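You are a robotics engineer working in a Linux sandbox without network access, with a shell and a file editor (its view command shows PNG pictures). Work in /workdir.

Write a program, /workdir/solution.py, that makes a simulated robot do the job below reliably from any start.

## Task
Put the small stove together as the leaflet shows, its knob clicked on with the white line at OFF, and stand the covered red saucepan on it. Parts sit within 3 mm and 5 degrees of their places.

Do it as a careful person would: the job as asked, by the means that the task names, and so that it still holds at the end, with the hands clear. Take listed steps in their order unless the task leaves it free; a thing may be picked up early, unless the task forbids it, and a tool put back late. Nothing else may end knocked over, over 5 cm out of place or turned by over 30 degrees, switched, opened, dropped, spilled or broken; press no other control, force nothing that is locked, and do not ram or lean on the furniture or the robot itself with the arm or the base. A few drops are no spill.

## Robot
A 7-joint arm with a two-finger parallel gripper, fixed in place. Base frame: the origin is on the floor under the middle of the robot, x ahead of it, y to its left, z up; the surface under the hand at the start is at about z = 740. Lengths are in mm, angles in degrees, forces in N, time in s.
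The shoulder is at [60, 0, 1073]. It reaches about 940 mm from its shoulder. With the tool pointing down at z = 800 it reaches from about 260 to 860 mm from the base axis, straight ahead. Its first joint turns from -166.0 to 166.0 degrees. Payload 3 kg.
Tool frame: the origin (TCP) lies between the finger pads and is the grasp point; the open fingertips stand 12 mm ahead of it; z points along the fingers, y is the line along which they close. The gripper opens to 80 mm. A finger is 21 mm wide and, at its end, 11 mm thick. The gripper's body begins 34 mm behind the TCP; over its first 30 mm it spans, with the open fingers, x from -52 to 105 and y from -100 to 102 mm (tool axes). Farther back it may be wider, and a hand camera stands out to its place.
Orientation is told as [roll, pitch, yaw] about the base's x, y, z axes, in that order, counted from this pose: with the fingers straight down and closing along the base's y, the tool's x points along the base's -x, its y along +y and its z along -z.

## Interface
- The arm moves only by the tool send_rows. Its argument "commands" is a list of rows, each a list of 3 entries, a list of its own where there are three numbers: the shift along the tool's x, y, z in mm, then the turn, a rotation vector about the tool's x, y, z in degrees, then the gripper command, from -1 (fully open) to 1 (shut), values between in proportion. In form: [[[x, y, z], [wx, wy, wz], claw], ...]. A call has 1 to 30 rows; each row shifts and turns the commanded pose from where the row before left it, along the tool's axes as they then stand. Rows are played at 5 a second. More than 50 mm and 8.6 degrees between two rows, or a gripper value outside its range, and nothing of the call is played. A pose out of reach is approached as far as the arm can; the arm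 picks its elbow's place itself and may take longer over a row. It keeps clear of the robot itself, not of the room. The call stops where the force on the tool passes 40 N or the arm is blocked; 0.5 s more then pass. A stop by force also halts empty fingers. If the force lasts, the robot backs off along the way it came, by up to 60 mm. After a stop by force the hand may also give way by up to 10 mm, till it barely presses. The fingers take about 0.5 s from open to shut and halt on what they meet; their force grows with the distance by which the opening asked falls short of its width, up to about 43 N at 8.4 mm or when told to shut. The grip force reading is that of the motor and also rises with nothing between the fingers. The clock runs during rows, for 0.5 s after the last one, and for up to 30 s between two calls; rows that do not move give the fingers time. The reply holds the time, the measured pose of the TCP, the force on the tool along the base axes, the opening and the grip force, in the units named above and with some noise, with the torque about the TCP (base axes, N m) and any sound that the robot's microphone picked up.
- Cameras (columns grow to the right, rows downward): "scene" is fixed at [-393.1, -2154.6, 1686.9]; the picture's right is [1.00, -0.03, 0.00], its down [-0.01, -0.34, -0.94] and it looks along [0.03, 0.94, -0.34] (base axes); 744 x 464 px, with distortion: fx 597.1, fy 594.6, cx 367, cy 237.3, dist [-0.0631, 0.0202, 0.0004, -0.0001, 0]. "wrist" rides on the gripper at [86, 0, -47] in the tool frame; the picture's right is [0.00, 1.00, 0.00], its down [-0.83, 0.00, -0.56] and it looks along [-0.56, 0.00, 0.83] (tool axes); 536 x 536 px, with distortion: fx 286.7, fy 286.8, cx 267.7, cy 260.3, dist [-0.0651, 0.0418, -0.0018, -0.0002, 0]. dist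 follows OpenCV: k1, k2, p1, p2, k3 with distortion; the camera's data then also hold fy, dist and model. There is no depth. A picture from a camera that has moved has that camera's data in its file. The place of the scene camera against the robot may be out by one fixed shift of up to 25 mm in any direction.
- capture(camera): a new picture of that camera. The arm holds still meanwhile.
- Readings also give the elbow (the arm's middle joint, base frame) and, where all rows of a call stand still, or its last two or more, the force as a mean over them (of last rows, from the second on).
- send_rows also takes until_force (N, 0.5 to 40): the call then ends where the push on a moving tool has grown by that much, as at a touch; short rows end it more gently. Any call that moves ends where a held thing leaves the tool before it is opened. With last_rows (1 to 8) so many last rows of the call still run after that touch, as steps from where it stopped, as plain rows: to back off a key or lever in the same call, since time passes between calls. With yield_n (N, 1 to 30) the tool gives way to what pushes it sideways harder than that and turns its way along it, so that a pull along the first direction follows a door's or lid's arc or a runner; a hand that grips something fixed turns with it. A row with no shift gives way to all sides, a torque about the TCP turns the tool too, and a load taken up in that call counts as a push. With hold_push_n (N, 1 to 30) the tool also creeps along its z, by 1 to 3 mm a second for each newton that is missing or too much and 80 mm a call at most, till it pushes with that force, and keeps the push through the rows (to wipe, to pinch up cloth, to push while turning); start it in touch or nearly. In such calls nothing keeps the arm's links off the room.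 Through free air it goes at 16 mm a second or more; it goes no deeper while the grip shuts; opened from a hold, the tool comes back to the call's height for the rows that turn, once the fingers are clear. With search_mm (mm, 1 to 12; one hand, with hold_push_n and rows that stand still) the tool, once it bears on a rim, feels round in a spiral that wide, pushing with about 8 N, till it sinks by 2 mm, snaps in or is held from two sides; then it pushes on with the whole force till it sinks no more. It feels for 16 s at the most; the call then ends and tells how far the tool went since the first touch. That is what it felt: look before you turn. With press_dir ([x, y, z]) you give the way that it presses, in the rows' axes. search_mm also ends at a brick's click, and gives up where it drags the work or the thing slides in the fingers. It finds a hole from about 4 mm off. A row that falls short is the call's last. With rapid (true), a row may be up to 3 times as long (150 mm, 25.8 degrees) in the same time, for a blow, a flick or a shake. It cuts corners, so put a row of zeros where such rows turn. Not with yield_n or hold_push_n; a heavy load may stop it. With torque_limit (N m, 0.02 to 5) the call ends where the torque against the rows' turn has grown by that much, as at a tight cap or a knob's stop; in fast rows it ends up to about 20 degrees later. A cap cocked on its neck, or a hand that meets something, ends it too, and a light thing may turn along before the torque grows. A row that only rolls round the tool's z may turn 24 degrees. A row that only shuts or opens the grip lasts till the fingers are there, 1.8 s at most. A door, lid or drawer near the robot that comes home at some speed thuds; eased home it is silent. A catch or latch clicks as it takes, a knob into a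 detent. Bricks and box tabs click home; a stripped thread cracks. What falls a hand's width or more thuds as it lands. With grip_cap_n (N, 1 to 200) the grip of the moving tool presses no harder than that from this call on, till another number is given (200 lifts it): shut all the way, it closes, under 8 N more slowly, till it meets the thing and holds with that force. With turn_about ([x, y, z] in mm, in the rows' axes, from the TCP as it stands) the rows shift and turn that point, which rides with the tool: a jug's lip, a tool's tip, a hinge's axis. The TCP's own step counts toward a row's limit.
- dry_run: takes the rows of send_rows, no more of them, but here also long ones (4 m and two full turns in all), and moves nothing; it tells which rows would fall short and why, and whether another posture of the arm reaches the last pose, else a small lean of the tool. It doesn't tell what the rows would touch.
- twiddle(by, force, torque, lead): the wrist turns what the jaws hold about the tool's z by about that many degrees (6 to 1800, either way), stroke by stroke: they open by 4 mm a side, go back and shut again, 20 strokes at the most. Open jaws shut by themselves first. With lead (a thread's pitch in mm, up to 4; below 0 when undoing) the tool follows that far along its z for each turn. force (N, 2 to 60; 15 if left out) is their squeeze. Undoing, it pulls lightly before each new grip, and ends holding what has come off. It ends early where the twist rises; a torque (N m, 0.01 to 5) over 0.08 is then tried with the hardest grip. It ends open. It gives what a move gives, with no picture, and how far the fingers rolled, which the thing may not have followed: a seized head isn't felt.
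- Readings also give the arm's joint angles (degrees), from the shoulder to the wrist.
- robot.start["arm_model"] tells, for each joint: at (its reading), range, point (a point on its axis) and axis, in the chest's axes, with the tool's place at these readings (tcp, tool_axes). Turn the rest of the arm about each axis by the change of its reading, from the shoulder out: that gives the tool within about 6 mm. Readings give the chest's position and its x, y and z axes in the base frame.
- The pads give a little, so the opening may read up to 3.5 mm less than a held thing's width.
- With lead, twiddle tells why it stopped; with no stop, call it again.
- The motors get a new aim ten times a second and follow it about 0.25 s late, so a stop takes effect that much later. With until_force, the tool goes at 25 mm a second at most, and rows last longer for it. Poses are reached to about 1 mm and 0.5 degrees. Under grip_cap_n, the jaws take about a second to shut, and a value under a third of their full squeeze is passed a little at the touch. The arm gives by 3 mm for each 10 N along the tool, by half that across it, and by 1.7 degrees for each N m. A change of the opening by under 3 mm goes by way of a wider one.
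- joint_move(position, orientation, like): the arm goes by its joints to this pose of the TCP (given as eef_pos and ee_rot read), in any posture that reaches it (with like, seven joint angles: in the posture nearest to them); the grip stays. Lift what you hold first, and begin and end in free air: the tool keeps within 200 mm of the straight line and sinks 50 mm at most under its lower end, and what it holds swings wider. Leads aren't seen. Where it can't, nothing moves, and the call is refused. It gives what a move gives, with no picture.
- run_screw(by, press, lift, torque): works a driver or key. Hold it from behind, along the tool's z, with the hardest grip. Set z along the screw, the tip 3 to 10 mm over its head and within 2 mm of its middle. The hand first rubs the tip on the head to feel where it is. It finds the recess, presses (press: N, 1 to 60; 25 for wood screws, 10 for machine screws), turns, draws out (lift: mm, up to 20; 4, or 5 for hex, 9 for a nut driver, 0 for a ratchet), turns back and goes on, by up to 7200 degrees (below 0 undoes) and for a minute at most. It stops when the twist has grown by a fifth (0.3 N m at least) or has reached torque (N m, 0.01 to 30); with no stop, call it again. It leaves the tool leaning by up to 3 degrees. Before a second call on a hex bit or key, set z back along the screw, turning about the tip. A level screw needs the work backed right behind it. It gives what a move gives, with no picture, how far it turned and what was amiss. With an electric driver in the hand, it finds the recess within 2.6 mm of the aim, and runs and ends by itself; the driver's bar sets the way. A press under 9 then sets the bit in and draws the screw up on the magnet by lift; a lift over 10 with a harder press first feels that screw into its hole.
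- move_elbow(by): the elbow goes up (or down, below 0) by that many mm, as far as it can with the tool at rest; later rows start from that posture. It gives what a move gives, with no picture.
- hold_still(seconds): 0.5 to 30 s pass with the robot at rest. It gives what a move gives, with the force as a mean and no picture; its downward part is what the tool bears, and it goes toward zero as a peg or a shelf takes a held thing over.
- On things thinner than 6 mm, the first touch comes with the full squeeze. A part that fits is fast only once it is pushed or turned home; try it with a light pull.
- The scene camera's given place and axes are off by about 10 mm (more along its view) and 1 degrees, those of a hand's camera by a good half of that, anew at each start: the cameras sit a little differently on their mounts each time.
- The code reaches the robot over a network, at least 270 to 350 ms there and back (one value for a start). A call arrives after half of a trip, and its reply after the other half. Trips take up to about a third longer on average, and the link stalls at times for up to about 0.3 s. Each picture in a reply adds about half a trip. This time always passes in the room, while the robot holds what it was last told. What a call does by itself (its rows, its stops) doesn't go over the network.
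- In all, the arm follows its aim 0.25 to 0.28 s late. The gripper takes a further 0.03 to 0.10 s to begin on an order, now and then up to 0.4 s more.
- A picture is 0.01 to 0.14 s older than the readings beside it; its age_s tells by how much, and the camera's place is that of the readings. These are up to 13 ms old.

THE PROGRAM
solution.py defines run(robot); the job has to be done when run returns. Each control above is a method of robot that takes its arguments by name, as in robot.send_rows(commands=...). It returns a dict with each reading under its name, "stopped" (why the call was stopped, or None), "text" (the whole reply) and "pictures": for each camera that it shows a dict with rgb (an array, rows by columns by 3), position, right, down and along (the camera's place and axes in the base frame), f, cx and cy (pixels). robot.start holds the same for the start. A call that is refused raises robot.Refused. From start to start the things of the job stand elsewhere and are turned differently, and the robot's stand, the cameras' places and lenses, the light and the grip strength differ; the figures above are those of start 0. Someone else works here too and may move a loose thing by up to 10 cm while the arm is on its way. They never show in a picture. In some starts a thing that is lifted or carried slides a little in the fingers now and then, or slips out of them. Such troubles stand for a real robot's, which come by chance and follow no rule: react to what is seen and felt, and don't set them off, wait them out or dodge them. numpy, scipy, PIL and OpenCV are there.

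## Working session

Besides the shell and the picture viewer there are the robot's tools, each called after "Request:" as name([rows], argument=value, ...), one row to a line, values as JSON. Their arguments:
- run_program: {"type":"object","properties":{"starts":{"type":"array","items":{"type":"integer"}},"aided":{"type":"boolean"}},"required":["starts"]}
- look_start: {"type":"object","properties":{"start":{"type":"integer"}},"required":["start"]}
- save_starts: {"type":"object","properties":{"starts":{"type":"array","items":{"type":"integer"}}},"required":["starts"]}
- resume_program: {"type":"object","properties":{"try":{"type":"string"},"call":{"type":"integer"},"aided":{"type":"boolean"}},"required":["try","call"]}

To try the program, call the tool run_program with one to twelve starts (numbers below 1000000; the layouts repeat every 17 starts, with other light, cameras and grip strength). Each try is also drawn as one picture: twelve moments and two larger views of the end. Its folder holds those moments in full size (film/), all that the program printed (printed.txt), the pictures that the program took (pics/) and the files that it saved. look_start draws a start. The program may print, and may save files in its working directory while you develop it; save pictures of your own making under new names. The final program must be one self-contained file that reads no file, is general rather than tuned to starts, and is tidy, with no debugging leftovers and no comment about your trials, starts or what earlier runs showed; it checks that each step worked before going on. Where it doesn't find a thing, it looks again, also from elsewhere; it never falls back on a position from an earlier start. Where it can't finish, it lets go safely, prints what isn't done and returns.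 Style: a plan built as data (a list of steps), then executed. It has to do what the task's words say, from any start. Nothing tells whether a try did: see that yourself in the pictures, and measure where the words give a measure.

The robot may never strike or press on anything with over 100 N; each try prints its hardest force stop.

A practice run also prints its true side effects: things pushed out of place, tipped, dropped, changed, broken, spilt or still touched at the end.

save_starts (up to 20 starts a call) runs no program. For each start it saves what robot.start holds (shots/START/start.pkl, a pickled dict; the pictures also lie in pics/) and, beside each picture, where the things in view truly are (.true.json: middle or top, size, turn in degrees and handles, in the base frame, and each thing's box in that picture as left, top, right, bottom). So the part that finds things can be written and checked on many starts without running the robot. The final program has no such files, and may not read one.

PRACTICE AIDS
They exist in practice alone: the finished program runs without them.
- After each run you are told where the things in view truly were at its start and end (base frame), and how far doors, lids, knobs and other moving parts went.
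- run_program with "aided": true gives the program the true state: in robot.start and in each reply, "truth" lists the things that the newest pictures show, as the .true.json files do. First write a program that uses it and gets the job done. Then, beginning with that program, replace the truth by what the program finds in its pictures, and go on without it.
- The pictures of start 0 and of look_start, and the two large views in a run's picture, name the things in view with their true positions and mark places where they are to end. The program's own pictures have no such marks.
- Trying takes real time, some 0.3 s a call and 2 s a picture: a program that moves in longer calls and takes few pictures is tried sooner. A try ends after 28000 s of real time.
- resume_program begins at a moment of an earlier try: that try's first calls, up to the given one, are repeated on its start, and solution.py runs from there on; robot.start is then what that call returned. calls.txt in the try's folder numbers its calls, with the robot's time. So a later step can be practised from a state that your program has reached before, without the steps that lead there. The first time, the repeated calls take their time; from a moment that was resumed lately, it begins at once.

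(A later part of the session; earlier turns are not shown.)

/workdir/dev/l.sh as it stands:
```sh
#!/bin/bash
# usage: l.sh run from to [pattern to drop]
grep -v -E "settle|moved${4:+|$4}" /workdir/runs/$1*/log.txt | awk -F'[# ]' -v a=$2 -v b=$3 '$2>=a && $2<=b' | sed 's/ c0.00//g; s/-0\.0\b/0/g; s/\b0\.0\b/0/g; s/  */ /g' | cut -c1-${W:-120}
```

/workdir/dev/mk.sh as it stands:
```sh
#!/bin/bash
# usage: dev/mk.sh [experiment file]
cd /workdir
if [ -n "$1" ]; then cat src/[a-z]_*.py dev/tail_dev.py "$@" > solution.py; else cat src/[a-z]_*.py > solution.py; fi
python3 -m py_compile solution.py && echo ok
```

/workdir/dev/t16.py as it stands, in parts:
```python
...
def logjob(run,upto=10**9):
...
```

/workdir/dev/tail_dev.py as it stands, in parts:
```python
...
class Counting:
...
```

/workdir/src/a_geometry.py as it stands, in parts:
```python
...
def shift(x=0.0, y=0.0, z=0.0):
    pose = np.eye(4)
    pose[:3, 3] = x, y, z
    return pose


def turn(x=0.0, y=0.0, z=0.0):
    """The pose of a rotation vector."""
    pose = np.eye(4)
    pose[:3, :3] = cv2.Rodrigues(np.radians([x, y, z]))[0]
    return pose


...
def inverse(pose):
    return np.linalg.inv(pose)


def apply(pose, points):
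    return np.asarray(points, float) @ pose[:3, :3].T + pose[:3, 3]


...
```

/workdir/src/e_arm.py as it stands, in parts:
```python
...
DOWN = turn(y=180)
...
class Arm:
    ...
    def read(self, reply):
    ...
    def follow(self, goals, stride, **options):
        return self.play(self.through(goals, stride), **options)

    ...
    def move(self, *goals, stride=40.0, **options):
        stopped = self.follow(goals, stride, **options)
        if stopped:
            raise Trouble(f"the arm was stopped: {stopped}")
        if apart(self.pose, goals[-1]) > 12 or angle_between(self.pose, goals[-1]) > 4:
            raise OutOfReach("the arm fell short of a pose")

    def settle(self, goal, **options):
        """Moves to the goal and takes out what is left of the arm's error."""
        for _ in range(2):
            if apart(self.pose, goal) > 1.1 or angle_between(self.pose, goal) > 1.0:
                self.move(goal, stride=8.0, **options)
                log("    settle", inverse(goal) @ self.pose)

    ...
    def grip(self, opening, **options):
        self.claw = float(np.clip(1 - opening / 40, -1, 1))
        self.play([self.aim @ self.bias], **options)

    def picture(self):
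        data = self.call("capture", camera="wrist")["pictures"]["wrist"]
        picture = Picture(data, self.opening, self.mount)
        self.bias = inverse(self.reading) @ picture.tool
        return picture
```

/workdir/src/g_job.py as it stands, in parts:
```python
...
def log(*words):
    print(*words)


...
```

```bash
cd /workdir && W=110 dev/l.sh 023_start9 240 345 "remeasure [bdfp]"; grep -E "force on the tool (passed|reached)|40|stopped" runs/023_start9/arm.txt | grep -v "changed by as much" | grep stopped | cut -c1-250
```

```text
#243 held pan support [s0.64 c0.94 n794] (0 0 -0.1|0 0.1 0)
#246 held pan support [s0.66 c0.87 n793] (0 0 -0.1|0 0.1 0)
#248 held pan support [s0.68 c0.81 n794] (0 0 -0.1|0 0.1 0)
#251 down stopped in row 19: [-0.7 0.4 -2.3] (0.5 -1.1 0.7|-0.2 -0.1 -0.1)
#258 measure pan support 2 [s0.67 c0.96 n1464] (-0.4 0.1 -1.0|0.2 0.1 0) 0
#258 seated (0.9 -0.4 -0.3|0 0 -0.1)
#258 STEP knob 1
#260 grasp knob 8.67 (625.7 154.5 774.7|-26.8 -2.2 -160.3) 11 True
#262 measure knob 1 [s0.76 c0.89 n148] (-0.3 -0.2 -0.1|-0.3 0.7 -0.5) 0
#264 measure knob 2 [s0.76 c0.94 n351] (0.6 0.1 1.3|0 0 -0.4) 0
#268 at grasp None (1.0 -0.2 -2.2|0.1 0.1 0.3)
#271 measure knob 3 [s0.56 c0.63 n573] (0.5 -0.1 0.8|0 0 -2.2) 0
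#272 gripped 10.0 [0.2 -0.4 4.0] (0.3 -0.1 -1.5|-0.3 -0.1 -0.2)
#275 held knob [s0.65 n134] (-2.3 -0.6 -1.8|0.7 0 0.1)
#279 held knob [s0.63 n133] (-1.1 -1.0 -1.1|-0.5 0.3 0.9)
#282 held knob [s0.57 n134] (-0.4 -1.1 -0.9|-0.5 0.2 1.9)
#282 remeasure spindle [s0.69 n199] (-0.2 -0.2 -0.3|0 0 0)
#284 held knob [s0.65 n132] (-0.4 0.5 0.1|1.0 0.7 0.5)
#285 down stopped in row 9: [0.6 -0.1 1.4] (1.3 -0.1 10.9|0.1 -0.3 0.2)
#287 held knob [s0.69 n130] (-0.4 0.3 0|0.6 0.2 0)
#289 down stopped in row 9: [1.8 -2.4 2.1] (0.7 0.7 11.9|-0.2 0 -0.1)
#291 held knob [s0.58 n133] (-0.6 0.5 -0.2|0.9 -0.1 -0.1)
#293 down stopped in row 9: [2.8 -1.4 -0.8] (1.1 0.4 11.7|-0.1 -0.4 0)
#295 held knob [s0.69 n133] (-0.5 0.3 -0.1|0.5 0.1 0.3)
#297 down stopped in row 6: [0.6 -0.1 -0.6] (0 0.1 13.4|0.2 0.4 0)
#299 held knob [s0.60 n134] (-0.9 0.5 -0.5|0.9 -0.3 0.8)
#301 down stopped in row 9: [0.8 0.5 -0.8] (2.1 -0.3 10.0|0.1 -0.3 0.2)
#301 TROUBLE the knob did not click on
#303 STEP knob 2
#307 held knob [s0.64 n133] (-1.2 0.2 -0.4|0.2 0.3 -0.2)
#310 held knob [s0.55 n133] (-0.4 0 -0.1|-0.1 0.1 0.6)
#310 TROUBLE the knob is not in the fingers as it was
#312 STEP knob 3
#316 held knob [s0.71 c0.85 n132] (-1.8 0.4 -0.8|0.5 0.2 -0.1)
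#318 down stopped in row 23: [0.5 0.1 -0.3] (-0.2 0.5 1.4|0 0 -0.1)
#325 measure knob 2 [s0.73 c0.97 n338] (-2.9 0.3 -2.3|0 0 0.1) 0
#325 STEP knob 4
#327 grasp knob 3.75 (335.1 310.3 775.0|-46.5 0.2 173.5) 28.8 True
#330 unwound [51.3, -19.3, 8.9, 131.6, 3.3, 67.4, -2.5]
#332 measure knob 1 [s0.67 c0.70 n115] (-0.1 0.8 0.2|3.5 0.4 4.1) 0
#334 measure knob 2 [s0.69 c0.80 n268] (0.2 -0.2 -0.7|0 0 3.5) 0
#337 at grasp None (-0.1 0.3 1.2|0 0 0.1)
#340 measure knob 3 [s0.63 c0.86 n473] (0 -0.1 -0.7|0 0 -0.4) 0
#341 gripped 29.0 [-1.0 0.6 0.4] (0 0.1 0|0 0 0)
#344 held knob [s0.70 c0.92 n132] (-0.7 0.4 0.2|1.3 -0.3 1.9)
#345 dry 24 would fall short: row 8, 9, 10, 11, 12, 13, 14, 15, 16, 17, 18, 19, 20, 21, 22, 23, 24 (row 8: the
#79 8r [316.3, 280.4, 789.0] [-24.2, 0.2, 50.1] F[0.4, 0.0, 1.1] w0.3 q[34.6, 14.7, 15.1, 150.9, -64.5, 31.3, 59.8] stopped in row 1: the held thing left the tool; the commanded pose is now the measured one
#272 1r [627.6, 153.6, 776.9] [0.3, -19.8, -163.6] F[0.2, -0.4, 4.0] w10.0 q[5.0, 42.8, 11.5, 99.5, -10.1, 58.6, -174.8] stops so far: 1, the hardest at 40 N | stopped in row 1: the force on the tool passed its limit at 40 N (the readings are from af
#442 1r [335.4, 306.4, 776.2] [0.0, -9.7, 91.1] F[-1.2, -1.9, 4.2] w9.8 q[91.3, 24.2, -33.3, 147.0, 78.9, 18.1, -106.7] stops so far: 2, the hardest at 40 N | stopped in row 1: the force on the tool passed its limit at 40 N (the readings are from aft
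```

```bash
cd /workdir && cat > dev/t32.py <<'E'
exec(open('/workdir/dev/t16.py').read().split('if len(sys.argv)')[0])
gx,gy=np.meshgrid(np.arange(-155,105.1,1.5),np.arange(-120,120.1,1.5)); deck=np.c_[gx.ravel(),gy.ravel(),np.full(gx.size,75.)]
xs=np.arange(-72,112,4); ys=np.array([0,6,12,18,24,30,40,50,60,75,90,104,115])
free=np.zeros((len(xs),len(ys)-1)); stop=free.copy(); cases=[]
for f in sorted(glob.glob('/workdir/runs/02*/arm.txt')):
    run=f.split('/')[-2]
    try: j=logjob(run,0)
    except Exception: continue
    for l in open(f):
        m=re.match(r'#(\d+) \d+r (\[.*?\]) (\[.*?\]) F(\[.*?\])',l)
        p,r,F=map(eval,m.groups()[1:])
        if p[2]>830: continue
        tool=shift(*p); tool[:3,:3]=Rotation.from_euler('xyz',r,degrees=True).as_matrix()@DOWN[:3,:3]
        P=apply(inverse(tool)@j.stove,deck); P[:,1]=abs(P[:,1])
        i=((P[:,0]+72)//4).astype(int); k=np.searchsorted(ys,P[:,1])-1; ok=(i>=0)&(i<len(xs))&(k>=0)&(k<len(ys)-1)
        g=np.zeros_like(free); np.maximum.at(g,(i[ok],k[ok]),-P[ok,2])
        free=np.maximum(free,g)
        if 'stopped' in l and g[5:31].max()>30: cases.append((run,m[1])); stop=np.maximum(stop,g)
print('x\\y',*[f'{y:4d}' for y in ys[:-1]])
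for x,row in zip(xs,free):
    if abs(x)>=24: print(f'{x:4d}',*[f'{v:4.0f}' if v>20 else '   .' for v in row])
print(cases)
E
python3 dev/t32.py
```

```text
x\y    0    6   12   18   24   30   40   50   60   75   90  104
 -72   81   81   81   81   81   81   81   81   81   81   82   82
 -68   80   79   80   80   80   80   80   80   80   80   80   80
 -64   78   78   78   78   78   78   78   78   78   79   79   79
 -60    .    .    .   49   77   77   77   77   77   77   77   77
 -56    .    .    .   48   48   47   75   75   75   76   76   76
 -52    .    .    .   47   47   46   65   65   74   74   74   74
 -48    .    .    .   46   46   45   43   42   40   38   73   73
 -44    .    .    .   45   45   44   42   41   39   37   35   71
 -40    .    .    .   43   44   43   41   39   35   34   33   32
 -36    .    .    .   37   37   36   35   35   34   33   32   31
 -32    .    .    .   34   34   34   33   32   31   30   29   28
 -28    .    .    .    .    .    .    .    .    .    .    .    .
 -24    .    .    .    .    .    .    .    .    .    .    .    .
  24    .    .    .    .    .    .    .    .    .    .    .    .
  28    .    .    .   42   41   41   41   40   40   39   39   42
  32    .    .    .   43   43   42   42   41   41   41   41   44
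  36    .    .    .   46   46   46   46   46   46   46   45   45
  40   27   28   28   47   47   47   47   47   47   46   46   46
  44   27   31   32   48   48   48   48   47   47   47   47   47
  48   31   31   31   49   49   49   48   48   48   48   48   48
  52   30   30   30   49   49   49   49   49   49   49   49   49
  56   28   29   29   50   50   50   50   50   50   50   50   49
  60   27   27   28   51   51   51   51   51   51   51   50   50
  64   26   26   26   52   52   52   52   52   52   51   51   51
  68   25   25   25   53   53   53   53   53   52   52   52   52
  72   23   24   24   54   54   54   53   53   53   53   53   53
  76   22   23   23   55   54   54   54   54   54   54   54   54
  80   21   21   22   55   55   55   55   55   55   55   54   54
  84    .   20   20   56   56   56   56   56   56   56   55   55
  88    .    .    .   57   57   57   57   57   57   57   56   56
  92    .    .    .   58   58   58   58   57   57   57   57   57
  96    .    .    .   59   59   59   59   58   58   58   58   58
 100    .    .    .   60   60   60   60   59   59   59   59   59
 104    .    .    .   60   61   61   60   60   60   60   60   60
 108    .    .    .   61   61   61   61   61   61   61   61   61
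[('022_start5', '242'), ('022_start5', '264'), ('022_start5', '289'), ('022_start5', '315'), ('022_start5', '338'), ('022_start5', '361'), ('022_start5', '394'), ('022_start5', '417'), ('022_start5', '440'), ('022_start5', '462'), ('022_start5', '487'), ('022_start5', '511'), ('023_start1', '72'), ('023_start1', '322'), ('023_start1', '345'), ('023_start5', '263'), ('023_start5', '297'), ('023_start5', '326'), ('023_start5', '348'), ('023_start5', '382'), ('023_start5', '404'), ('023_start5', '427'), ('023_start5', '477'), ('023_start5', '500'), ('023_start5', '524')]
```

```bash
cd /workdir && grep -E " stove \(|found" runs/023_start0/log.txt | head -9 | cut -c1-100; sed -n 58,66p runs/023_start0/calls.txt | cut -c1-100; cat > dev/x5.py <<'E'
def run(robot):
    arm = Arm(Counting(robot)); arm.picture()
    stove = shift(*STOVE_XY, 746) @ turn(z=STOVE_YAW)
    corner = stove @ shift(-155, 120, 75)
    arm.move(shift(z=120) @ arm.pose); arm.grip(0)
    for side, yaw in ((1, 180), (-1, 0)):
        arm.move(corner @ shift(-60, 30, 150) @ turn(z=yaw) @ DOWN)
        print("side", side, "Y", YS := (0, 13, 19, 25, 32, 42, 60, 85))
        for X in ((28, 36, 42, 48, 55, 65, 90) if side > 0 else (28, 36, 42, 48, 55)):
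            row = []
            for Y in YS:
                at = lambda z: corner @ shift(-X, Y, -z) @ turn(z=yaw) @ DOWN
                arm.move(at(22), stride=12.0); arm.settle(at(22))
                st = arm.follow([at(58)], 1.5, until_force=3)
                p = apply(inverse(arm.pose), corner[:3, 3])
                row.append(f"{-p[2]:4.0f}" if st else "   -")
                arm.move(at(22), stride=8.0)
                if not st and Y > 0: break
            print(X, *row, "   last", p.round(0))
        arm.move(corner @ shift(-60, 30, 150) @ turn(z=yaw) @ DOWN)
E
python3 - <<'E'
import re
l=[l for l in open('/workdir/runs/023_start0/log.txt') if ' stove (' in l][0]
v=[float(x) for x in re.findall(r'-?\d+\.\d',l)]
open('/workdir/dev/x5.py','a').write(f"STOVE_XY, STOVE_YAW = ({v[0]}, {v[1]}), {v[5]}\n")
E
dev/mk.sh dev/x5.py
```

```text
#35 found saucepan [s0.80 c0.74 n1130] (-129.1 -284.8 -0.2|-0.0 0.2 -84.7)
#35 found lid [s0.85 c0.79 n467] (60.1 -222.0 -1.1|0.2 0.0 -0.8)
#35 found pan support [s0.63 c0.83 n1910] (105.2 358.0 -0.8|0.1 0.1 81.2)
#35 found drip tray [s0.77 c1.00 n1322] (-109.8 228.0 -0.5|0.2 0.2 -0.8)
#35 found burner base [s0.69 c1.00 n535] (54.0 -405.1 -0.9|0.0 0.2 -0.8)
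#35 found flame ring [s0.71 c0.98 n418] (148.2 -83.7 -0.7|0.2 -0.2 -0.8)
#35 found knob [s0.67 c0.94 n248] (146.1 74.0 -0.1|0.9 -1.6 -130.3)
#35 found burner cap [s0.92 c0.83 n110] (-197.7 366.9 -0.8|-0.9 -1.1 -0.8)
#62 stove (517.4 67.2 746.0|0.0 0.0 0.8)
58 114.9 s send_rows
59 115.3 s capture
60 115.9 s dry_run
61 120.0 s send_rows
62 120.4 s capture
63 140.4 s send_rows
64 141.5 s dry_run
65 145.0 s send_rows
66 145.4 s capture
ok
```

Request:
resume_program(try="023_start0", call=62, aided=true)

```text
start 0: the program ran to its end; ended at 680 s after 228 calls; force stops 0; side effects: none; picture: runs/024_start0/film.png
truly, at the start (base frame, mm): small steel stove middle [492.0, 57.0, 794.0], turned -89.0 degrees; drip tray middle [404.0, 294.0, 753.0], turned 91.0 degrees; burner base middle [577.0, -337.0, 761.0], turned -137.0 degrees; brass flame ring middle [666.0, -14.0, 756.0], turned -180.0 degrees; burner cap middle [314.0, 432.0, 754.0], turned 64.0 degrees; small pan support middle [617.0, 427.0, 778.0], turned 127.0 degrees; red saucepan middle [398.0, -276.0, 787.0], turned -84.0 degrees; red saucepan lid middle [580.0, -154.0, 764.0], turned 91.0 degrees; stove knob middle [662.0, 144.0, 760.0], turned 139.0 degrees; white work board middle [487.0, 67.0, 743.0], turned -89.0 degrees
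truly, at the end (base frame, mm): small steel stove middle [492.0, 57.0, 794.0], turned -89.0 degrees; drip tray middle [404.0, 294.0, 753.0], turned 91.0 degrees; burner base middle [577.0, -337.0, 761.0], turned -137.0 degrees; brass flame ring middle [666.0, -14.0, 756.0], turned -180.0 degrees; burner cap middle [314.0, 432.0, 754.0], turned 64.0 degrees; small pan support middle [617.0, 427.0, 778.0], turned 127.0 degrees; red saucepan middle [398.0, -276.0, 787.0], turned -84.0 degrees; red saucepan lid middle [580.0, -154.0, 764.0], turned 91.0 degrees; white work board middle [487.0, 67.0, 743.0], turned -89.0 degrees
side 1 Y (0, 13, 19, 25, 32, 42, 60, 85)
#6     settle (1.6 0.0 0.3|-0.2 0.2 0.2)
#7     settle (0.5 0.0 0.2|-0.2 0.2 0.2)
28   32   31   31   31   31   31   31   34    last [ 29.  85. -34.]
#35     settle (0.7 0.2 -1.1|-0.1 -0.0 -0.1)
#36     settle (0.5 0.4 -0.2|-0.1 -0.0 -0.1)
36   37   38   38   38   37   37   38   49    last [ 35.  85. -49.]
#70     settle (0.4 0.2 0.0|0.0 0.1 -0.0)
#77     settle (1.0 -0.7 0.5|0.1 -0.3 -0.0)
#78     settle (-0.1 -0.2 0.3|-0.3 -0.0 -0.0)
42   45   44   44   45   44   44   45    -    last [ 42.  85. -58.]
#94     settle (0.2 -0.9 0.4|-0.1 -0.4 -0.0)
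#101     settle (0.6 -0.2 0.2|0.0 -0.2 -0.1)
#108     settle (-0.0 0.4 0.4|0.0 -0.1 0.4)
48   49   49   54   54   54   52   54    -    last [ 48.  85. -58.]
55   49    -    last [ 55.  14. -57.]
65   49    -    last [ 66.  13. -58.]
90   49   49    -    last [ 90.  19. -58.]
side -1 Y (0, 13, 19, 25, 32, 42, 60, 85)
#135     settle (-0.5 -0.8 -1.4|0.0 -0.1 -0.0)
#136     settle (-0.6 0.4 -0.3|0.0 -0.1 -0.0)
#146     settle (-0.0 -0.1 -0.2|-0.1 0.2 -0.0)
#156     settle (0.4 0.6 0.1|0.3 0.3 -0.0)
28   34   34   34   34   34   34   34   34    last [-28. -86. -34.]
36   44   44   44   44   44   44   44   48    last [-36. -85. -48.]
#193     settle (0.4 -0.2 0.2|-0.3 -0.2 -0.3)
42   45   45   50   51   51   50   52    -    last [-42. -85. -57.]
#212     settle (0.4 -1.2 0.0|-0.3 -0.0 -0.0)
#213     settle (-0.7 0.1 0.1|-0.3 -0.0 -0.0)
48   45   45    -    last [-48. -19. -59.]
55    -    -    last [-55. -13. -58.]
```

```bash
cd /workdir && tail -1 dev/x5.py > /tmp/last && cat > dev/x5.py <<'E'
def run(robot):
    arm = Arm(Counting(robot)); arm.picture()
    stove = shift(*STOVE_XY, 746) @ turn(z=STOVE_YAW)
    corner = stove @ shift(-155, 120, 75)
    arm.move(shift(z=120) @ arm.pose); arm.grip(0)
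    global log
    log = lambda *w: None
    for yaw in (90, -90):
        arm.move(corner @ shift(-60, 30, 150) @ turn(z=yaw) @ DOWN)
        for X in (18, 28, 36, 42, 48):
            row = []
            for Y in (25, 68, 78, 92):
                at = lambda z: corner @ shift(-Y, X, -z) @ turn(z=yaw) @ DOWN
                arm.move(at(22), stride=12.0); arm.settle(at(22))
                st = arm.follow([at(58)], 1.5, until_force=3)
                p = apply(inverse(arm.pose), corner[:3, 3])
                row.append(f"({p[0]:.0f},{p[1]:.0f}) " + (f"{-p[2]:3.0f}" if st else "  -"))
                arm.move(at(22), stride=8.0)
                if not st: break
            print(*row)
        arm.move(corner @ shift(-60, 30, 150) @ turn(z=yaw) @ DOWN)
E
cat /tmp/last >> dev/x5.py; dev/mk.sh dev/x5.py
```

```text
ok
```

Request:
resume_program(try="023_start0", call=62, aided=true)

```text
start 0: the program crashed; ended at 351 s after 97 calls; force stops 0; side effects: none; picture: runs/025_start0/film.png
truly, at the start (base frame, mm): small steel stove middle [492.0, 57.0, 794.0], turned -89.0 degrees; drip tray middle [404.0, 294.0, 753.0], turned 91.0 degrees; burner base middle [577.0, -337.0, 761.0], turned -137.0 degrees; brass flame ring middle [666.0, -14.0, 756.0], turned -180.0 degrees; burner cap middle [314.0, 432.0, 754.0], turned 64.0 degrees; small pan support middle [617.0, 427.0, 778.0], turned 127.0 degrees; red saucepan middle [398.0, -276.0, 787.0], turned -84.0 degrees; red saucepan lid middle [580.0, -154.0, 764.0], turned 91.0 degrees; stove knob middle [662.0, 144.0, 760.0], turned 139.0 degrees; white work board middle [487.0, 67.0, 743.0], turned -89.0 degrees
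truly, at the end (base frame, mm): small steel stove middle [492.0, 57.0, 794.0], turned -89.0 degrees; drip tray middle [404.0, 294.0, 753.0], turned 91.0 degrees; burner base middle [577.0, -337.0, 761.0], turned -137.0 degrees; brass flame ring middle [666.0, -14.0, 756.0], turned -180.0 degrees; small pan support middle [617.0, 427.0, 778.0], turned 127.0 degrees; red saucepan middle [398.0, -276.0, 787.0], turned -84.0 degrees; red saucepan lid middle [580.0, -154.0, 764.0], turned 91.0 degrees; white work board middle [487.0, 67.0, 743.0], turned -89.0 degrees
(18,-25)  33 (19,-67)  34 (17,-78)  34 (19,-92)  34
(28,-26)  34 (29,-68)  34 (27,-78)  34 (29,-92)  34
(36,-25)  44 (36,-68)  46 (36,-78)  53 (35,-92)   -
(43,-25)  51 (42,-68)  54 (42,-78)   -
(47,-25)   -
(-17,24)  26 (-19,69)  28 (-17,77)  30 (-17,92)  34
(-29,25)  31 (-27,68)  31 (-28,78)  34 (-27,92)  34
Traceback (most recent call last):
  File "solution.py", line 1736, in run
    arm.move(at(22), stride=12.0); arm.settle(at(22))
    ~~~~~~~~^^^^^^^^^^^^^^^^^^^^^
  File "solution.py", line 910, in move
    raise OutOfReach("the arm fell short of a pose")
<run_path>.OutOfReach: the arm fell short of a pose
```

```bash
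cd /workdir && W=100 dev/l.sh 023_start1 62 100 "remeasure [bdfp]" | grep -i -E "knob|TROU|at grasp|gripped" | head -14; echo ...; W=100 dev/l.sh 023_start1 270 556 "remeasure [bdfps]|measure knob [12]|saucepan|lid|dry" | grep -v "^#5[0-3]"; echo; W=100 dev/l.sh 023_start0 222 240; sed -n '/^#23[3-8] /p' runs/023_start0/arm.txt | cut -c1-90
```

```text
#65 grasp knob 5.04 (854.2 24.5 768.2|29.8 1.9 -168.8) 11 True
#67 measure knob 1 [s0.67 c0.94 n121] (0 0 0|0.1 0 -0.1) 3.8
#69 measure knob 2 [s0.58 c0.94 n291] (0.4 -1.1 0.5|-3.2 -2.0 0.7) 0
#72 at grasp stopped in row 10: (0.2 -0.2 -1.5|-0.3 0.2 -0.1)
#73 measure knob 3 [s0.54 c0.86 n485] (-0.4 -0.3 -0.3|0 0 -0.3) 0
#74 gripped 10.0 [-0.3 -0.7 3.2] (0.3 0.6 -1.3|0.2 -0.2 0.1)
#77 held knob [s0.68 n133] (-2.4 0.1 -0.7|0.7 0.3 1.5)
#81 held knob [s0.72 n132] (0 0 -0.2|-0.3 0.7 -0.9)
#90 measure knob 2 [s0.79 c0.93 n294] (-0.4 -0.1 0.9|-0.2 -0.1 -1.4) 0
#100 at grasp None (0 0.2 -0.4|0 0.1 0.1)
...
#274 measure pan support 2 [s0.77 c0.99 n1592] (-0.4 -0.4 -0.3|-0.2 0.1 0) 0
#274 seated (1.2 -0.2 -0.8|0 0 0.1)
#274 STEP knob 1
#276 grasp knob 0.53 (493.3 347.0 774.8|7.8 -7.9 88.6) 11 True
#283 at grasp stopped in row 10: (-0.2 -0.4 -0.6|0.1 0 0)
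#284 measure knob 3 [s0.74 c0.98 n552] (-0.2 -0.1 0.3|0 0 0.2) 0
#285 gripped 9.8 [-0.8 0.1 2.9] (-0.7 -0.3 -1.2|0.1 0 0)
#288 held knob [s0.75 c0.81 n133] (0.2 -0.6 -1.6|0.5 -0.2 0.4)
#291 TROUBLE the arm was stopped: stopped in row 18: the held thing left the tool; the commanded pos
#302 STEP knob 2
#312 found knob [s0.77 c0.94 n219] (-138.2 195.9 -0.8|-1.1 0 58.7)
#314 grasp knob 7.36 (524.0 213.6 761.4|4.8 8.1 -61.1) 31.6 True
#322 at grasp stopped in row 10: (1.4 -0.4 -6.2|0 0 -0.2)
#322 TROUBLE the hand met something on its way to the knob
#336 STEP knob 3
#338 grasp knob 11.52 (523.7 214.0 762.2|5.3 9.1 -60.1) 31.6 True
#345 at grasp stopped in row 10: (1.5 0.9 -3.7|0.1 -0.2 0.4)
#345 TROUBLE the hand met something on its way to the knob
#359 STEP knob 4
#361 grasp knob 14.57 (523.8 213.7 762.2|0 0 -50.4) 31.6 True
#368 at grasp None (0.6 -0.2 0.5|0.1 0 0.1)
#369 measure knob 3 [s0.70 c0.91 n547] (0.1 0 -0.1|0 0 -0.8) 0
#370 gripped 31.1 [0 0 0.4] (0.1 0 -0.4|0 0 -0.3)
#373 held knob [s0.69 c0.58 n128] (0.1 0.4 -0.2|1.0 0.4 -0.8)
#377 held knob [s0.70 c0.25 n128] (-0.2 0.6 -0.1|1.6 1.2 1.3)
#380 held knob [s0.67 c0.26 n128] (-0.2 0.3 -0.1|0.5 1.1 1.5)
#382 held knob [s0.68 c0.40 n126] (-0.3 0.1 0|0.4 1.4 1.9)
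#383 down stopped in row 14: [-0.1 -0.1 1.2] (0.5 -0.1 4.7|0.2 -0.2 0)
#384 press [-0.7 -1.0 3.4] (0.6 -0.3 3.5|0.3 -0.5 -0.2)
#385 press [-0.4 -0.3 1.0] (0.3 -0.3 1.7|0.2 -0.3 -0.3)
#387 held knob [s0.66 c0.45 n127] (-0.3 0.2 -0.1|1.2 1.5 2.1)
#388 down stopped in row 12: [-0.8 0.3 0.8] (0 -0.6 7.2|0 0.3 0.1)
#390 held knob [s0.68 c0.43 n126] (-0.3 0.1 -0.1|0.6 1.5 1.8)
#393 down stopped in row 17: [0 -0.4 -0.2] (-0.1 0.1 1.0|-0.2 0.2 0.1)
#394 press snap [0.3 0.1 1.0] (-0.2 0.1 -0.5|-0.1 -0.1 -3.9)
#401 seated (0.1 0.2 0|0 0 2.2)
#412 remeasure knob [s0.75 n324] (-0.3 -0.2 -0.4|-0.1 0.1 0.5)
#412 STEP pan support 2
#414 grasp pan support 0 (632.4 -12.6 883.5|-0.1 -0.1 45.2) 4.4 True
#416 measure pan support 1 [s0.79 c1.00 n719] (0.2 0.1 -0.4|0.1 0 0) 0
#418 measure pan support 2 [s0.78 c1.00 n1469] (0.2 0.1 0|0 0 0) 0
#421 at grasp None (-0.8 -0.2 -0.1|-0.1 0.1 0)
#422 measure pan support 3 [s0.76 c0.97 n2162] (-0.1 -0.1 0.2|0 0 0) 0
#423 gripped 4.5 [0.4 -0.2 0.6] (0.1 0.1 -0.2|0 0 0)
#425 TROUBLE the arm was stopped: stopped in row 1: the held thing left the tool; the commanded pose
#438 remeasure knob [s0.75 n333] (0.1 -0.2 -0.3|-0.1 0.1 0.5)
#438 STEP pan support 3
#448 found pan support [s0.74 c0.97 n1897] (1.9 1.2 74.3|-0.2 -0.1 44.9)
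#450 grasp pan support 0 (631.7 -13.6 883.2|-0.2 -0.1 44.9) 4.4 True
#452 measure pan support 1 [s0.77 c1.00 n688] (0.2 0.5 -0.8|0.2 0.1 0.1) 0
#454 measure pan support 2 [s0.75 c1.00 n1519] (0 -0.2 0.6|0 0 0) 0
#457 at grasp None (0 0.7 0.1|-0.3 0.1 -0.1)
#458 measure pan support 3 [s0.74 c0.97 n2211] (0 -0.1 0.2|0 0 0) 0
#459 gripped 4.6 [0.1 0 0] (0.1 0.1 0|0.1 0 0)
#462 held pan support [s0.71 c0.99 n768] (0 0.8 0.1|0.2 -0.1 0)
#466 held pan support [s0.68 c1.00 n769] (0 0 0|0.1 0 0.1)
#469 held pan support [s0.73 c0.96 n768] (0 0.1 0|0.1 0 0)
#471 held pan support [s0.73 c0.83 n770] (0 0.1 0|0.1 0 0)
#472 down stopped in row 21: [-0.8 -0.8 -2.3] (0 0.1 -0.8|0.1 0 0.1)
#479 measure pan support 2 [s0.80 c1.00 n1513] (0.3 0 0.1|-0.1 0 0) 0
#479 seated (1.1 -0.1 -0.7|0 0 0.1)
#488 at grasp None (0.1 0.5 -0.1|-0.3 -0.1 0.1)
#490 gripped 17.8 [-0.6 -0.8 0.6] (0.3 -0.8 0|0.1 0 -0.1)
#542 seated (2.0 -0.1 0.3|0 0 105.1)
#553 unwound [-4.2, -19.5, 9.7, 131.8, 3.6, 67.2, -2.9]
#555 remeasure knob [s0.76 n245] (0.2 -0.1 0.1|0.3 0.1 0.4)

#222 measure pan support 2 [s0.74 c1.00 n1504] (0.3 0 -1.1|0.1 0.1 -0.1) 0
#222 seated (-0.4 0.1 -0.6|0 0 0)
#222 STEP knob 1
#224 grasp knob 19.54 (662.4 144.8 775.9|0.3 28.7 -7.5) 31 False
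#226 measure knob 1 [s0.78 c0.91 n117] (0 0.2 -0.1|0.5 0 0) 0
#228 measure knob 2 [s0.76 c0.92 n280] (0 0.1 -0.2|0 0 -0.4) 0
#231 at grasp None (0.7 0.2 0.2|0.1 0.1 0)
#232 measure knob 3 [s0.72 c0.92 n507] (0.1 -0.1 0.2|0 0 0.6) 0
#233 gripped 29.8 [-0.4 -0.4 -0.6] (0.1 0 -0.1|0 0 0)
#236 held knob [s0.73 c0.90 n170] (-0.6 -0.5 -0.6|-0.6 -0.7 -0.3)
#238 TROUBLE the arm was stopped: stopped in row 9: the held thing left the tool; the commanded pose
#233 1r [661.7, 144.9, 776.3] [-1.2, 30.0, -10.0] F[-0.4, -0.4, -0.6] w29.8 q[26.2, 55.3, 
#234 6r [662.0, 145.3, 800.6] [-1.2, 30.0, -10.0] F[0.0, 0.2, -1.1] w29.8 q[26.4, 52.8, -2
#235 8r [661.4, 143.6, 906.0] [-1.2, 30.0, -10.0] F[0.5, -0.6, 0.0] w29.8 q[28.0, 43.4, -2
#238 24r [562.9, 216.7, 907.4] [0.9, 19.6, 29.2] F[-0.1, -0.8, -0.3] w0.4 q[41.8, 23.7, -1
```

```bash
cd /workdir && wc -l src/* && cat dev/mk.sh && cat src/a_geometry.py src/b_parts.py
```

```text
  210 src/a_geometry.py
   81 src/b_parts.py
  288 src/c_vision.py
  182 src/d_search.py
  179 src/e_arm.py
  137 src/f_planning.py
  583 src/g_job.py
   13 src/z_run.py
 1673 total
#!/bin/bash
# usage: dev/mk.sh [experiment file]
cd /workdir
if [ -n "$1" ]; then cat src/[a-z]_*.py dev/tail_dev.py "$@" > solution.py; else cat src/[a-z]_*.py > solution.py; fi
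python3 -m py_compile solution.py && echo ok
"""Assembles the tea burner of the leaflet and stands the covered saucepan on it.

Lengths are in mm, angles in degrees, forces in N.  A pose is a 4 x 4 matrix.
The frame of a part has its origin under its middle and z along its axis.
"""
from collections import Counter
from contextlib import suppress
from copy import copy
from dataclasses import dataclass, replace
from functools import cache
from heapq import heappop, heappush
from itertools import chain, combinations, islice, product, takewhile

import cv2
import numpy as np
from scipy.optimize import differential_evolution, least_squares
from scipy.spatial.transform import Rotation

TABLE = 740.0
BOARD = TABLE + 6.0
UP = np.array([0.0, 0.0, 1.0])


class Trouble(Exception):
    """A step did not work out."""


class OutOfReach(Trouble):
    """The hand did not get to a pose, though nothing stopped it."""


# ---------------------------------------------------------------- poses

def shift(x=0.0, y=0.0, z=0.0):
    pose = np.eye(4)
    pose[:3, 3] = x, y, z
    return pose


def turn(x=0.0, y=0.0, z=0.0):
    """The pose of a rotation vector."""
    pose = np.eye(4)
    pose[:3, :3] = cv2.Rodrigues(np.radians([x, y, z]))[0]
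    return pose


def rotation_vector(pose):
    return Rotation.from_matrix(pose[:3, :3]).as_rotvec(degrees=True)


def inverse(pose):
    return np.linalg.inv(pose)


def apply(pose, points):
    return np.asarray(points, float) @ pose[:3, :3].T + pose[:3, 3]


def unit(vectors):
    return vectors / (np.linalg.norm(vectors, axis=-1, keepdims=True) + 1e-12)


def wrap(angle, period=360.0):
    return (angle + period / 2) % period - period / 2


def bearing(vector):
    return np.degrees(np.arctan2(vector[1], vector[0]))


def heading(pose):
    return bearing(pose[:3, 0])


def lean(pose):
    return np.degrees(np.arccos(np.clip(pose[2, 2], -1, 1)))


def upright(pose):
    return shift(*pose[:3, 3]) @ turn(z=heading(pose))


def apart(a, b):
    return np.linalg.norm(a[:3, 3] - b[:3, 3])


def angle_between(a, b):
    return np.linalg.norm(rotation_vector(inverse(a) @ b))


def around(count):
    """Unit vectors, evenly spread round the z axis."""
    angles = np.arange(count) * 2 * np.pi / count
    return np.c_[np.cos(angles), np.sin(angles), np.zeros(count)]


# ---------------------------------------------------------------- shapes

class Box:
    def __init__(self, x, y, z, yaw=0.0):
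        self.frame = turn(z=yaw)
        self.low, self.high = np.array([x, y, z], float).T

    def corners(self):
        return apply(self.frame, list(product(*zip(self.low, self.high))))

    def edges(self):
        corners = self.corners()
        return [(corners[i], corners[j]) for i, j in combinations(range(8), 2) if i ^ j in (1, 2, 4)]

    def distance(self, points):
        excess = self.excess(points)
        return np.linalg.norm(np.maximum(excess, 0), axis=0) + np.minimum(excess.max(0), 0)

    def excess(self, points):
        """How far the points lie beyond the box, one row for each of its axes."""
        local = self.frame[:3, :3].T @ points.reshape(-1, 3).T
        return np.maximum(self.low[:, None] - local, local - self.high[:, None]).reshape(3, *points.shape[:-1])

    def hides(self, points, eye):
        """Which of the points the box hides from the eye."""
        start, way = self.frame[:3, :3].T @ points.T, self.frame[:3, :3].T @ (eye - points).T + 1e-9
        a, b = (self.low[:, None] + 1 - start) / way, (self.high[:, None] - 1 - start) / way
        return np.minimum(a, b).max(0).clip(0) < np.maximum(a, b).min(0).clip(None, 1)

    def surface(self, step):
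        ticks = [np.linspace(a, b, int((b - a) / step) + 2) for a, b in zip(self.low, self.high)]
        grid = np.array(list(product(*ticks)))
        return apply(self.frame, grid[((grid == self.low) | (grid == self.high)).any(1)])


class Shape:
    """A turned profile of (radius, height) corners and boxes, with the edges that show in a picture.

    circles are (radius, height), walls pairs of those, lines pairs of points, rods pairs of (point, radius).
    It looks the same after a turn by its period (0 if it is round).  A rounded shape shows its silhouette only.
    """
    CELL = 0.25
    MARGIN = 40.0

    def __init__(self, profile, circles=(), walls=(), boxes=(), lines=(), rods=(), period=0.0, rounded=False):
        self.profile = np.array(profile, float)
        self.circles, self.walls, self.boxes, self.lines, self.rods = circles, walls, boxes, lines, rods
        self.period, self.rounded = period, rounded
        self.radius, self.height = self.profile.max(0)
        corners = np.vstack([[self.radius, 0, self.height]] + [box.corners() for box in boxes])
        self.span = np.hypot(corners[:, 0], corners[:, 1]).max()
        self.top = corners[:, 2].max()
        size = np.array([self.height + 2 * self.MARGIN, self.radius + self.MARGIN]) / self.CELL
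        section = np.zeros(size.astype(int), np.uint8)
        cv2.fillPoly(section, [np.round((self.profile + [0, self.MARGIN]) / self.CELL * 16).astype(np.int32)], 1, shift=4)
        outside, inside = (cv2.distanceTransform(mask, cv2.DIST_L2, 5) for mask in (1 - section, section))
        self.gaps = (outside - inside) * self.CELL

    def profile_distance(self, points):
        rows, columns = self.gaps.shape
        column = np.hypot(points[..., 0], points[..., 1]) / self.CELL + 0.5
        row = (points[..., 2] + self.MARGIN) / self.CELL + 0.5
        return self.gaps[row.clip(0, rows - 1).astype(int), column.clip(0, columns - 1).astype(int)]

    def distance(self, points):
        return np.min([self.profile_distance(points)] + [box.distance(points) for box in self.boxes], axis=0)

    def contains(self, points):
        inside = self.profile_distance(points) < -0.4
        for box in self.boxes:
            inside |= box.excess(points).max(0) < -0.3
        return inside

    def surface(self, step):
        rims = [around(int(6.3 * radius / step) + 4) * radius + UP * height for radius, height in self.profile]
        return np.vstack(rims + [box.surface(step) for box in self.boxes])

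    def hides(self, points, eye):
        """Which of the points the shape hides from the eye (all in the shape's frame)."""
        sight = unit(eye - points)
        middle, size = UP * self.top / 2, np.hypot(self.span, self.top / 2)
        nearest = np.maximum(((middle - points) * sight).sum(1), 0)[:, None]
        hidden = np.linalg.norm(points + nearest * sight - middle, axis=1) < size
        if hidden.any():
            first = np.maximum(nearest - size, 1.2)
            depths = (first + (nearest + size - first) * np.linspace(0, 1, 70) ** 1.3)[hidden]
            hidden[hidden] = self.contains(points[hidden, None] + depths[..., None] * sight[hidden, None]).any(1)
        return hidden

    def outline(self, eye, step):
        """Points on the edges seen from the eye, and the directions of the edges there."""
        points, ways, lines = [], [], list(self.lines)
        for radius, height in self.circles:
            rim = around(int(np.clip(6.3 * radius / step, 16, 120)))
            points.append(rim * radius + UP * height)
            ways.append(np.cross(UP, rim))
        for (r0, z0), (r1, z1) in self.walls:
            cosine = (r0 + (r1 - r0) / (z1 - z0) * (eye[2] - z0)) / max(np.hypot(*eye[:2]), 1e-6)
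            if abs(cosine) < 0.9:
                for side in (1, -1):
                    out = turn(z=bearing(eye) + side * np.degrees(np.arccos(cosine)))[:3, 0]
                    lines.append((out * r0 + UP * z0, out * r1 + UP * z1))
        for (start, r0), (end, r1) in self.rods:
            out = unit(np.cross(np.subtract(end, start), eye - start))
            lines += [(start + side * r0 * out, end + side * r1 * out) for side in (1, -1)]
        for start, end in np.array(lines, float):
            count = int(np.clip(np.linalg.norm(end - start) / step, 2, 40))
            points.append(start + (np.arange(count)[:, None] + 1) / (count + 1) * (end - start))
            ways.append(np.tile(unit(end - start), (count, 1)))
        points, ways = np.vstack(points), np.vstack(ways)
        seen = ~self.hides(points, eye)
        if self.rounded:
            seen &= ~self.hides(points, 2 * points - eye)
        return points[seen], ways[seen]


# ---------------------------------------------------------------- the things of the job

def turned(profile, edges, walls, **more):
    """A shape whose visible circles and walls are given by the numbers of its profile's corners."""
    return Shape(profile, [profile[i] for i in edges], [(profile[i], profile[i + 1]) for i in walls], **more)


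def edges_of(boxes, shortest, above=0.0):
    return [(a, b) for box in boxes for a, b in box.edges()
            if np.linalg.norm(b - a) > shortest and max(a[2], b[2]) > above]


# The stove's frame lies on the board under the burner tube, x to the stove's back.
DECK = 75.0
SPINDLE_PLACE = shift(-123.0, -82.0, DECK)
STOVE_BODY = Box((-155, 105), (-120, 120), (0, DECK))
STOVE_INLET = Box((58, 72), (-141, -120), (35, 55))
WORK_BOARD = Box((-215, 155), (-420, 420), (-6, 0))

TUBE = turned([(0, 0), (13.8, 0), (13.8, 19.5), (11.8, 22), (9.4, 22), (9.4, 14), (0, 14)], (1, 2, 3, 4), (1,))
SPINDLE = turned([(0, 0), (11.8, 0), (11.8, 2.2), (2.8, 2.2), (2.8, 13.5), (0, 14)], (1, 2, 3), (3,))
TRAY = turned([(15, 0), (70, 0), (76, 14), (73.4, 14), (67.7, 3), (15, 3)], (2, 3, 4, 5), ())
BASE = turned([(14.8, 0), (21, 0), (21, 20), (29, 20), (29, 30), (25.3, 30), (24.6, 23), (7.8, 23), (7.8, 19),
               (14.8, 19)], (1, 3, 4, 5, 6, 7), (1, 3))
RING = turned([(13, 0), (23.5, 0), (23.5, 6), (29, 6), (29, 16.2), (22.8, 20.1), (13, 19.2)], (3, 4, 5, 6), (3,))
CAP = turned([(0, 0), (10.7, 0), (10.7, 5.4), (16.2, 5.4), (16.2, 13.9), (14.8, 15.2), (0, 16)], (1, 3, 4, 5), (1, 3),
             rounded=True)

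SUPPORT_BARS = [Box(x, (-2.2, 2.2), z, yaw) for yaw in (0, 90, 180, 270)
                for x, z in (((32.4, 86.4), (54.8, 64)), ((79.4, 86.4), (12, 54.8)))]
SUPPORT = turned([(77.9, 0), (84.9, 0), (84.9, 12), (77.9, 12)], (0, 1, 2, 3), (), period=90,
                 boxes=SUPPORT_BARS, lines=edges_of(SUPPORT_BARS, 6))

KNOB_RIDGE = Box((-14.4, 14.4), (-4.9, 4.9), (14, 28))
KNOB_LINE = Box((0.3, 14.6), (-1.45, 1.45), (28.3, 28.4))
KNOB = turned([(0, 0), (15.8, 0.6), (15.8, 14.3), (0, 14.3)], (1, 2), (1,), period=360, boxes=[KNOB_RIDGE],
              lines=edges_of([KNOB_RIDGE], 2, above=20) + edges_of([KNOB_LINE], 2, above=28.35))

PAN = turned([(0, 0), (52, 0), (56.2, 5), (62, 69.5), (59.8, 69.5), (53.7, 3.5), (0, 3.5)], (3, 4, 5), (2,), period=360,
             boxes=[Box((62, 177), (-5, 5), (63, 69))], rods=[(((82, 0, 61), 8.0), ((170, 0, 71.5), 9.6))])
LID = turned([(0, 0), (57, 0), (57, 7), (64, 7), (64, 9), (35, 17), (6, 20), (6, 25), (12.6, 25), (12.6, 35.3),
              (11, 36.6), (0, 37)], (4, 8, 9), (8,))


def patch(radii, height):
    return np.vstack([around(16) * radius + UP * height for radius in radii])


def strip(start, end):
    return np.linspace(start, end, 12)


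@dataclass(eq=False)
class Part:
    """A loose part: the circles (radii, height) by which it is found, the colours of spots on it, and how steeply it
    may lie."""
    name: str
    shape: Shape
    rims: tuple
    colours: tuple
    steepest: float = 18.0


PARTS = {part.name: part for part in (
    Part("drip tray", TRAY, ((76, 73.4), 14), (("pale", patch((25, 45, 60), 3)),), 6.0),
    Part("burner base", BASE, ((29, 25.3, 7.8), 29), (("pale", patch((12, 17, 27), 28)),)),
    Part("flame ring", RING, ((29, 13), 17), (("brass", patch((16, 21, 26), 19)),)),
    Part("burner cap", CAP, ((16.3,), 14), (("black", patch((4, 8, 13), 15.5)),), 24.0),
    Part("pan support", SUPPORT, ((77.9, 84.9), 9),
         (("black", patch((80.5, 82.5), 12)),
          ("black", np.vstack([apply(turn(z=yaw), strip((36, 0, 64), (84, 0, 64))) for yaw in (0, 90, 180, 270)]))), 6.0),
    Part("knob", KNOB, ((15.8,), 11),
         (("black", patch((10, 13), 14)), ("pale", strip((3, 0, 28.4), (12, 0, 28.4))),
          ("black", strip((-12, 0, 28.3), (-3, 0, 28.3))))),
    Part("saucepan", PAN, ((62, 59.8), 69.5),
         (("pale", patch((15, 30, 45), 69.5)), ("black", strip((90, 0, 62), (170, 0, 72)))), 4.0),
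    Part("lid", LID, ((64,), 9), (("red", patch((25, 40, 55), 15)), ("black", patch((4, 8), 37))), 6.0),
)}
SHAPES = {"burner tube": TUBE, "spindle": SPINDLE, **{name: part.shape for name, part in PARTS.items()}}
```

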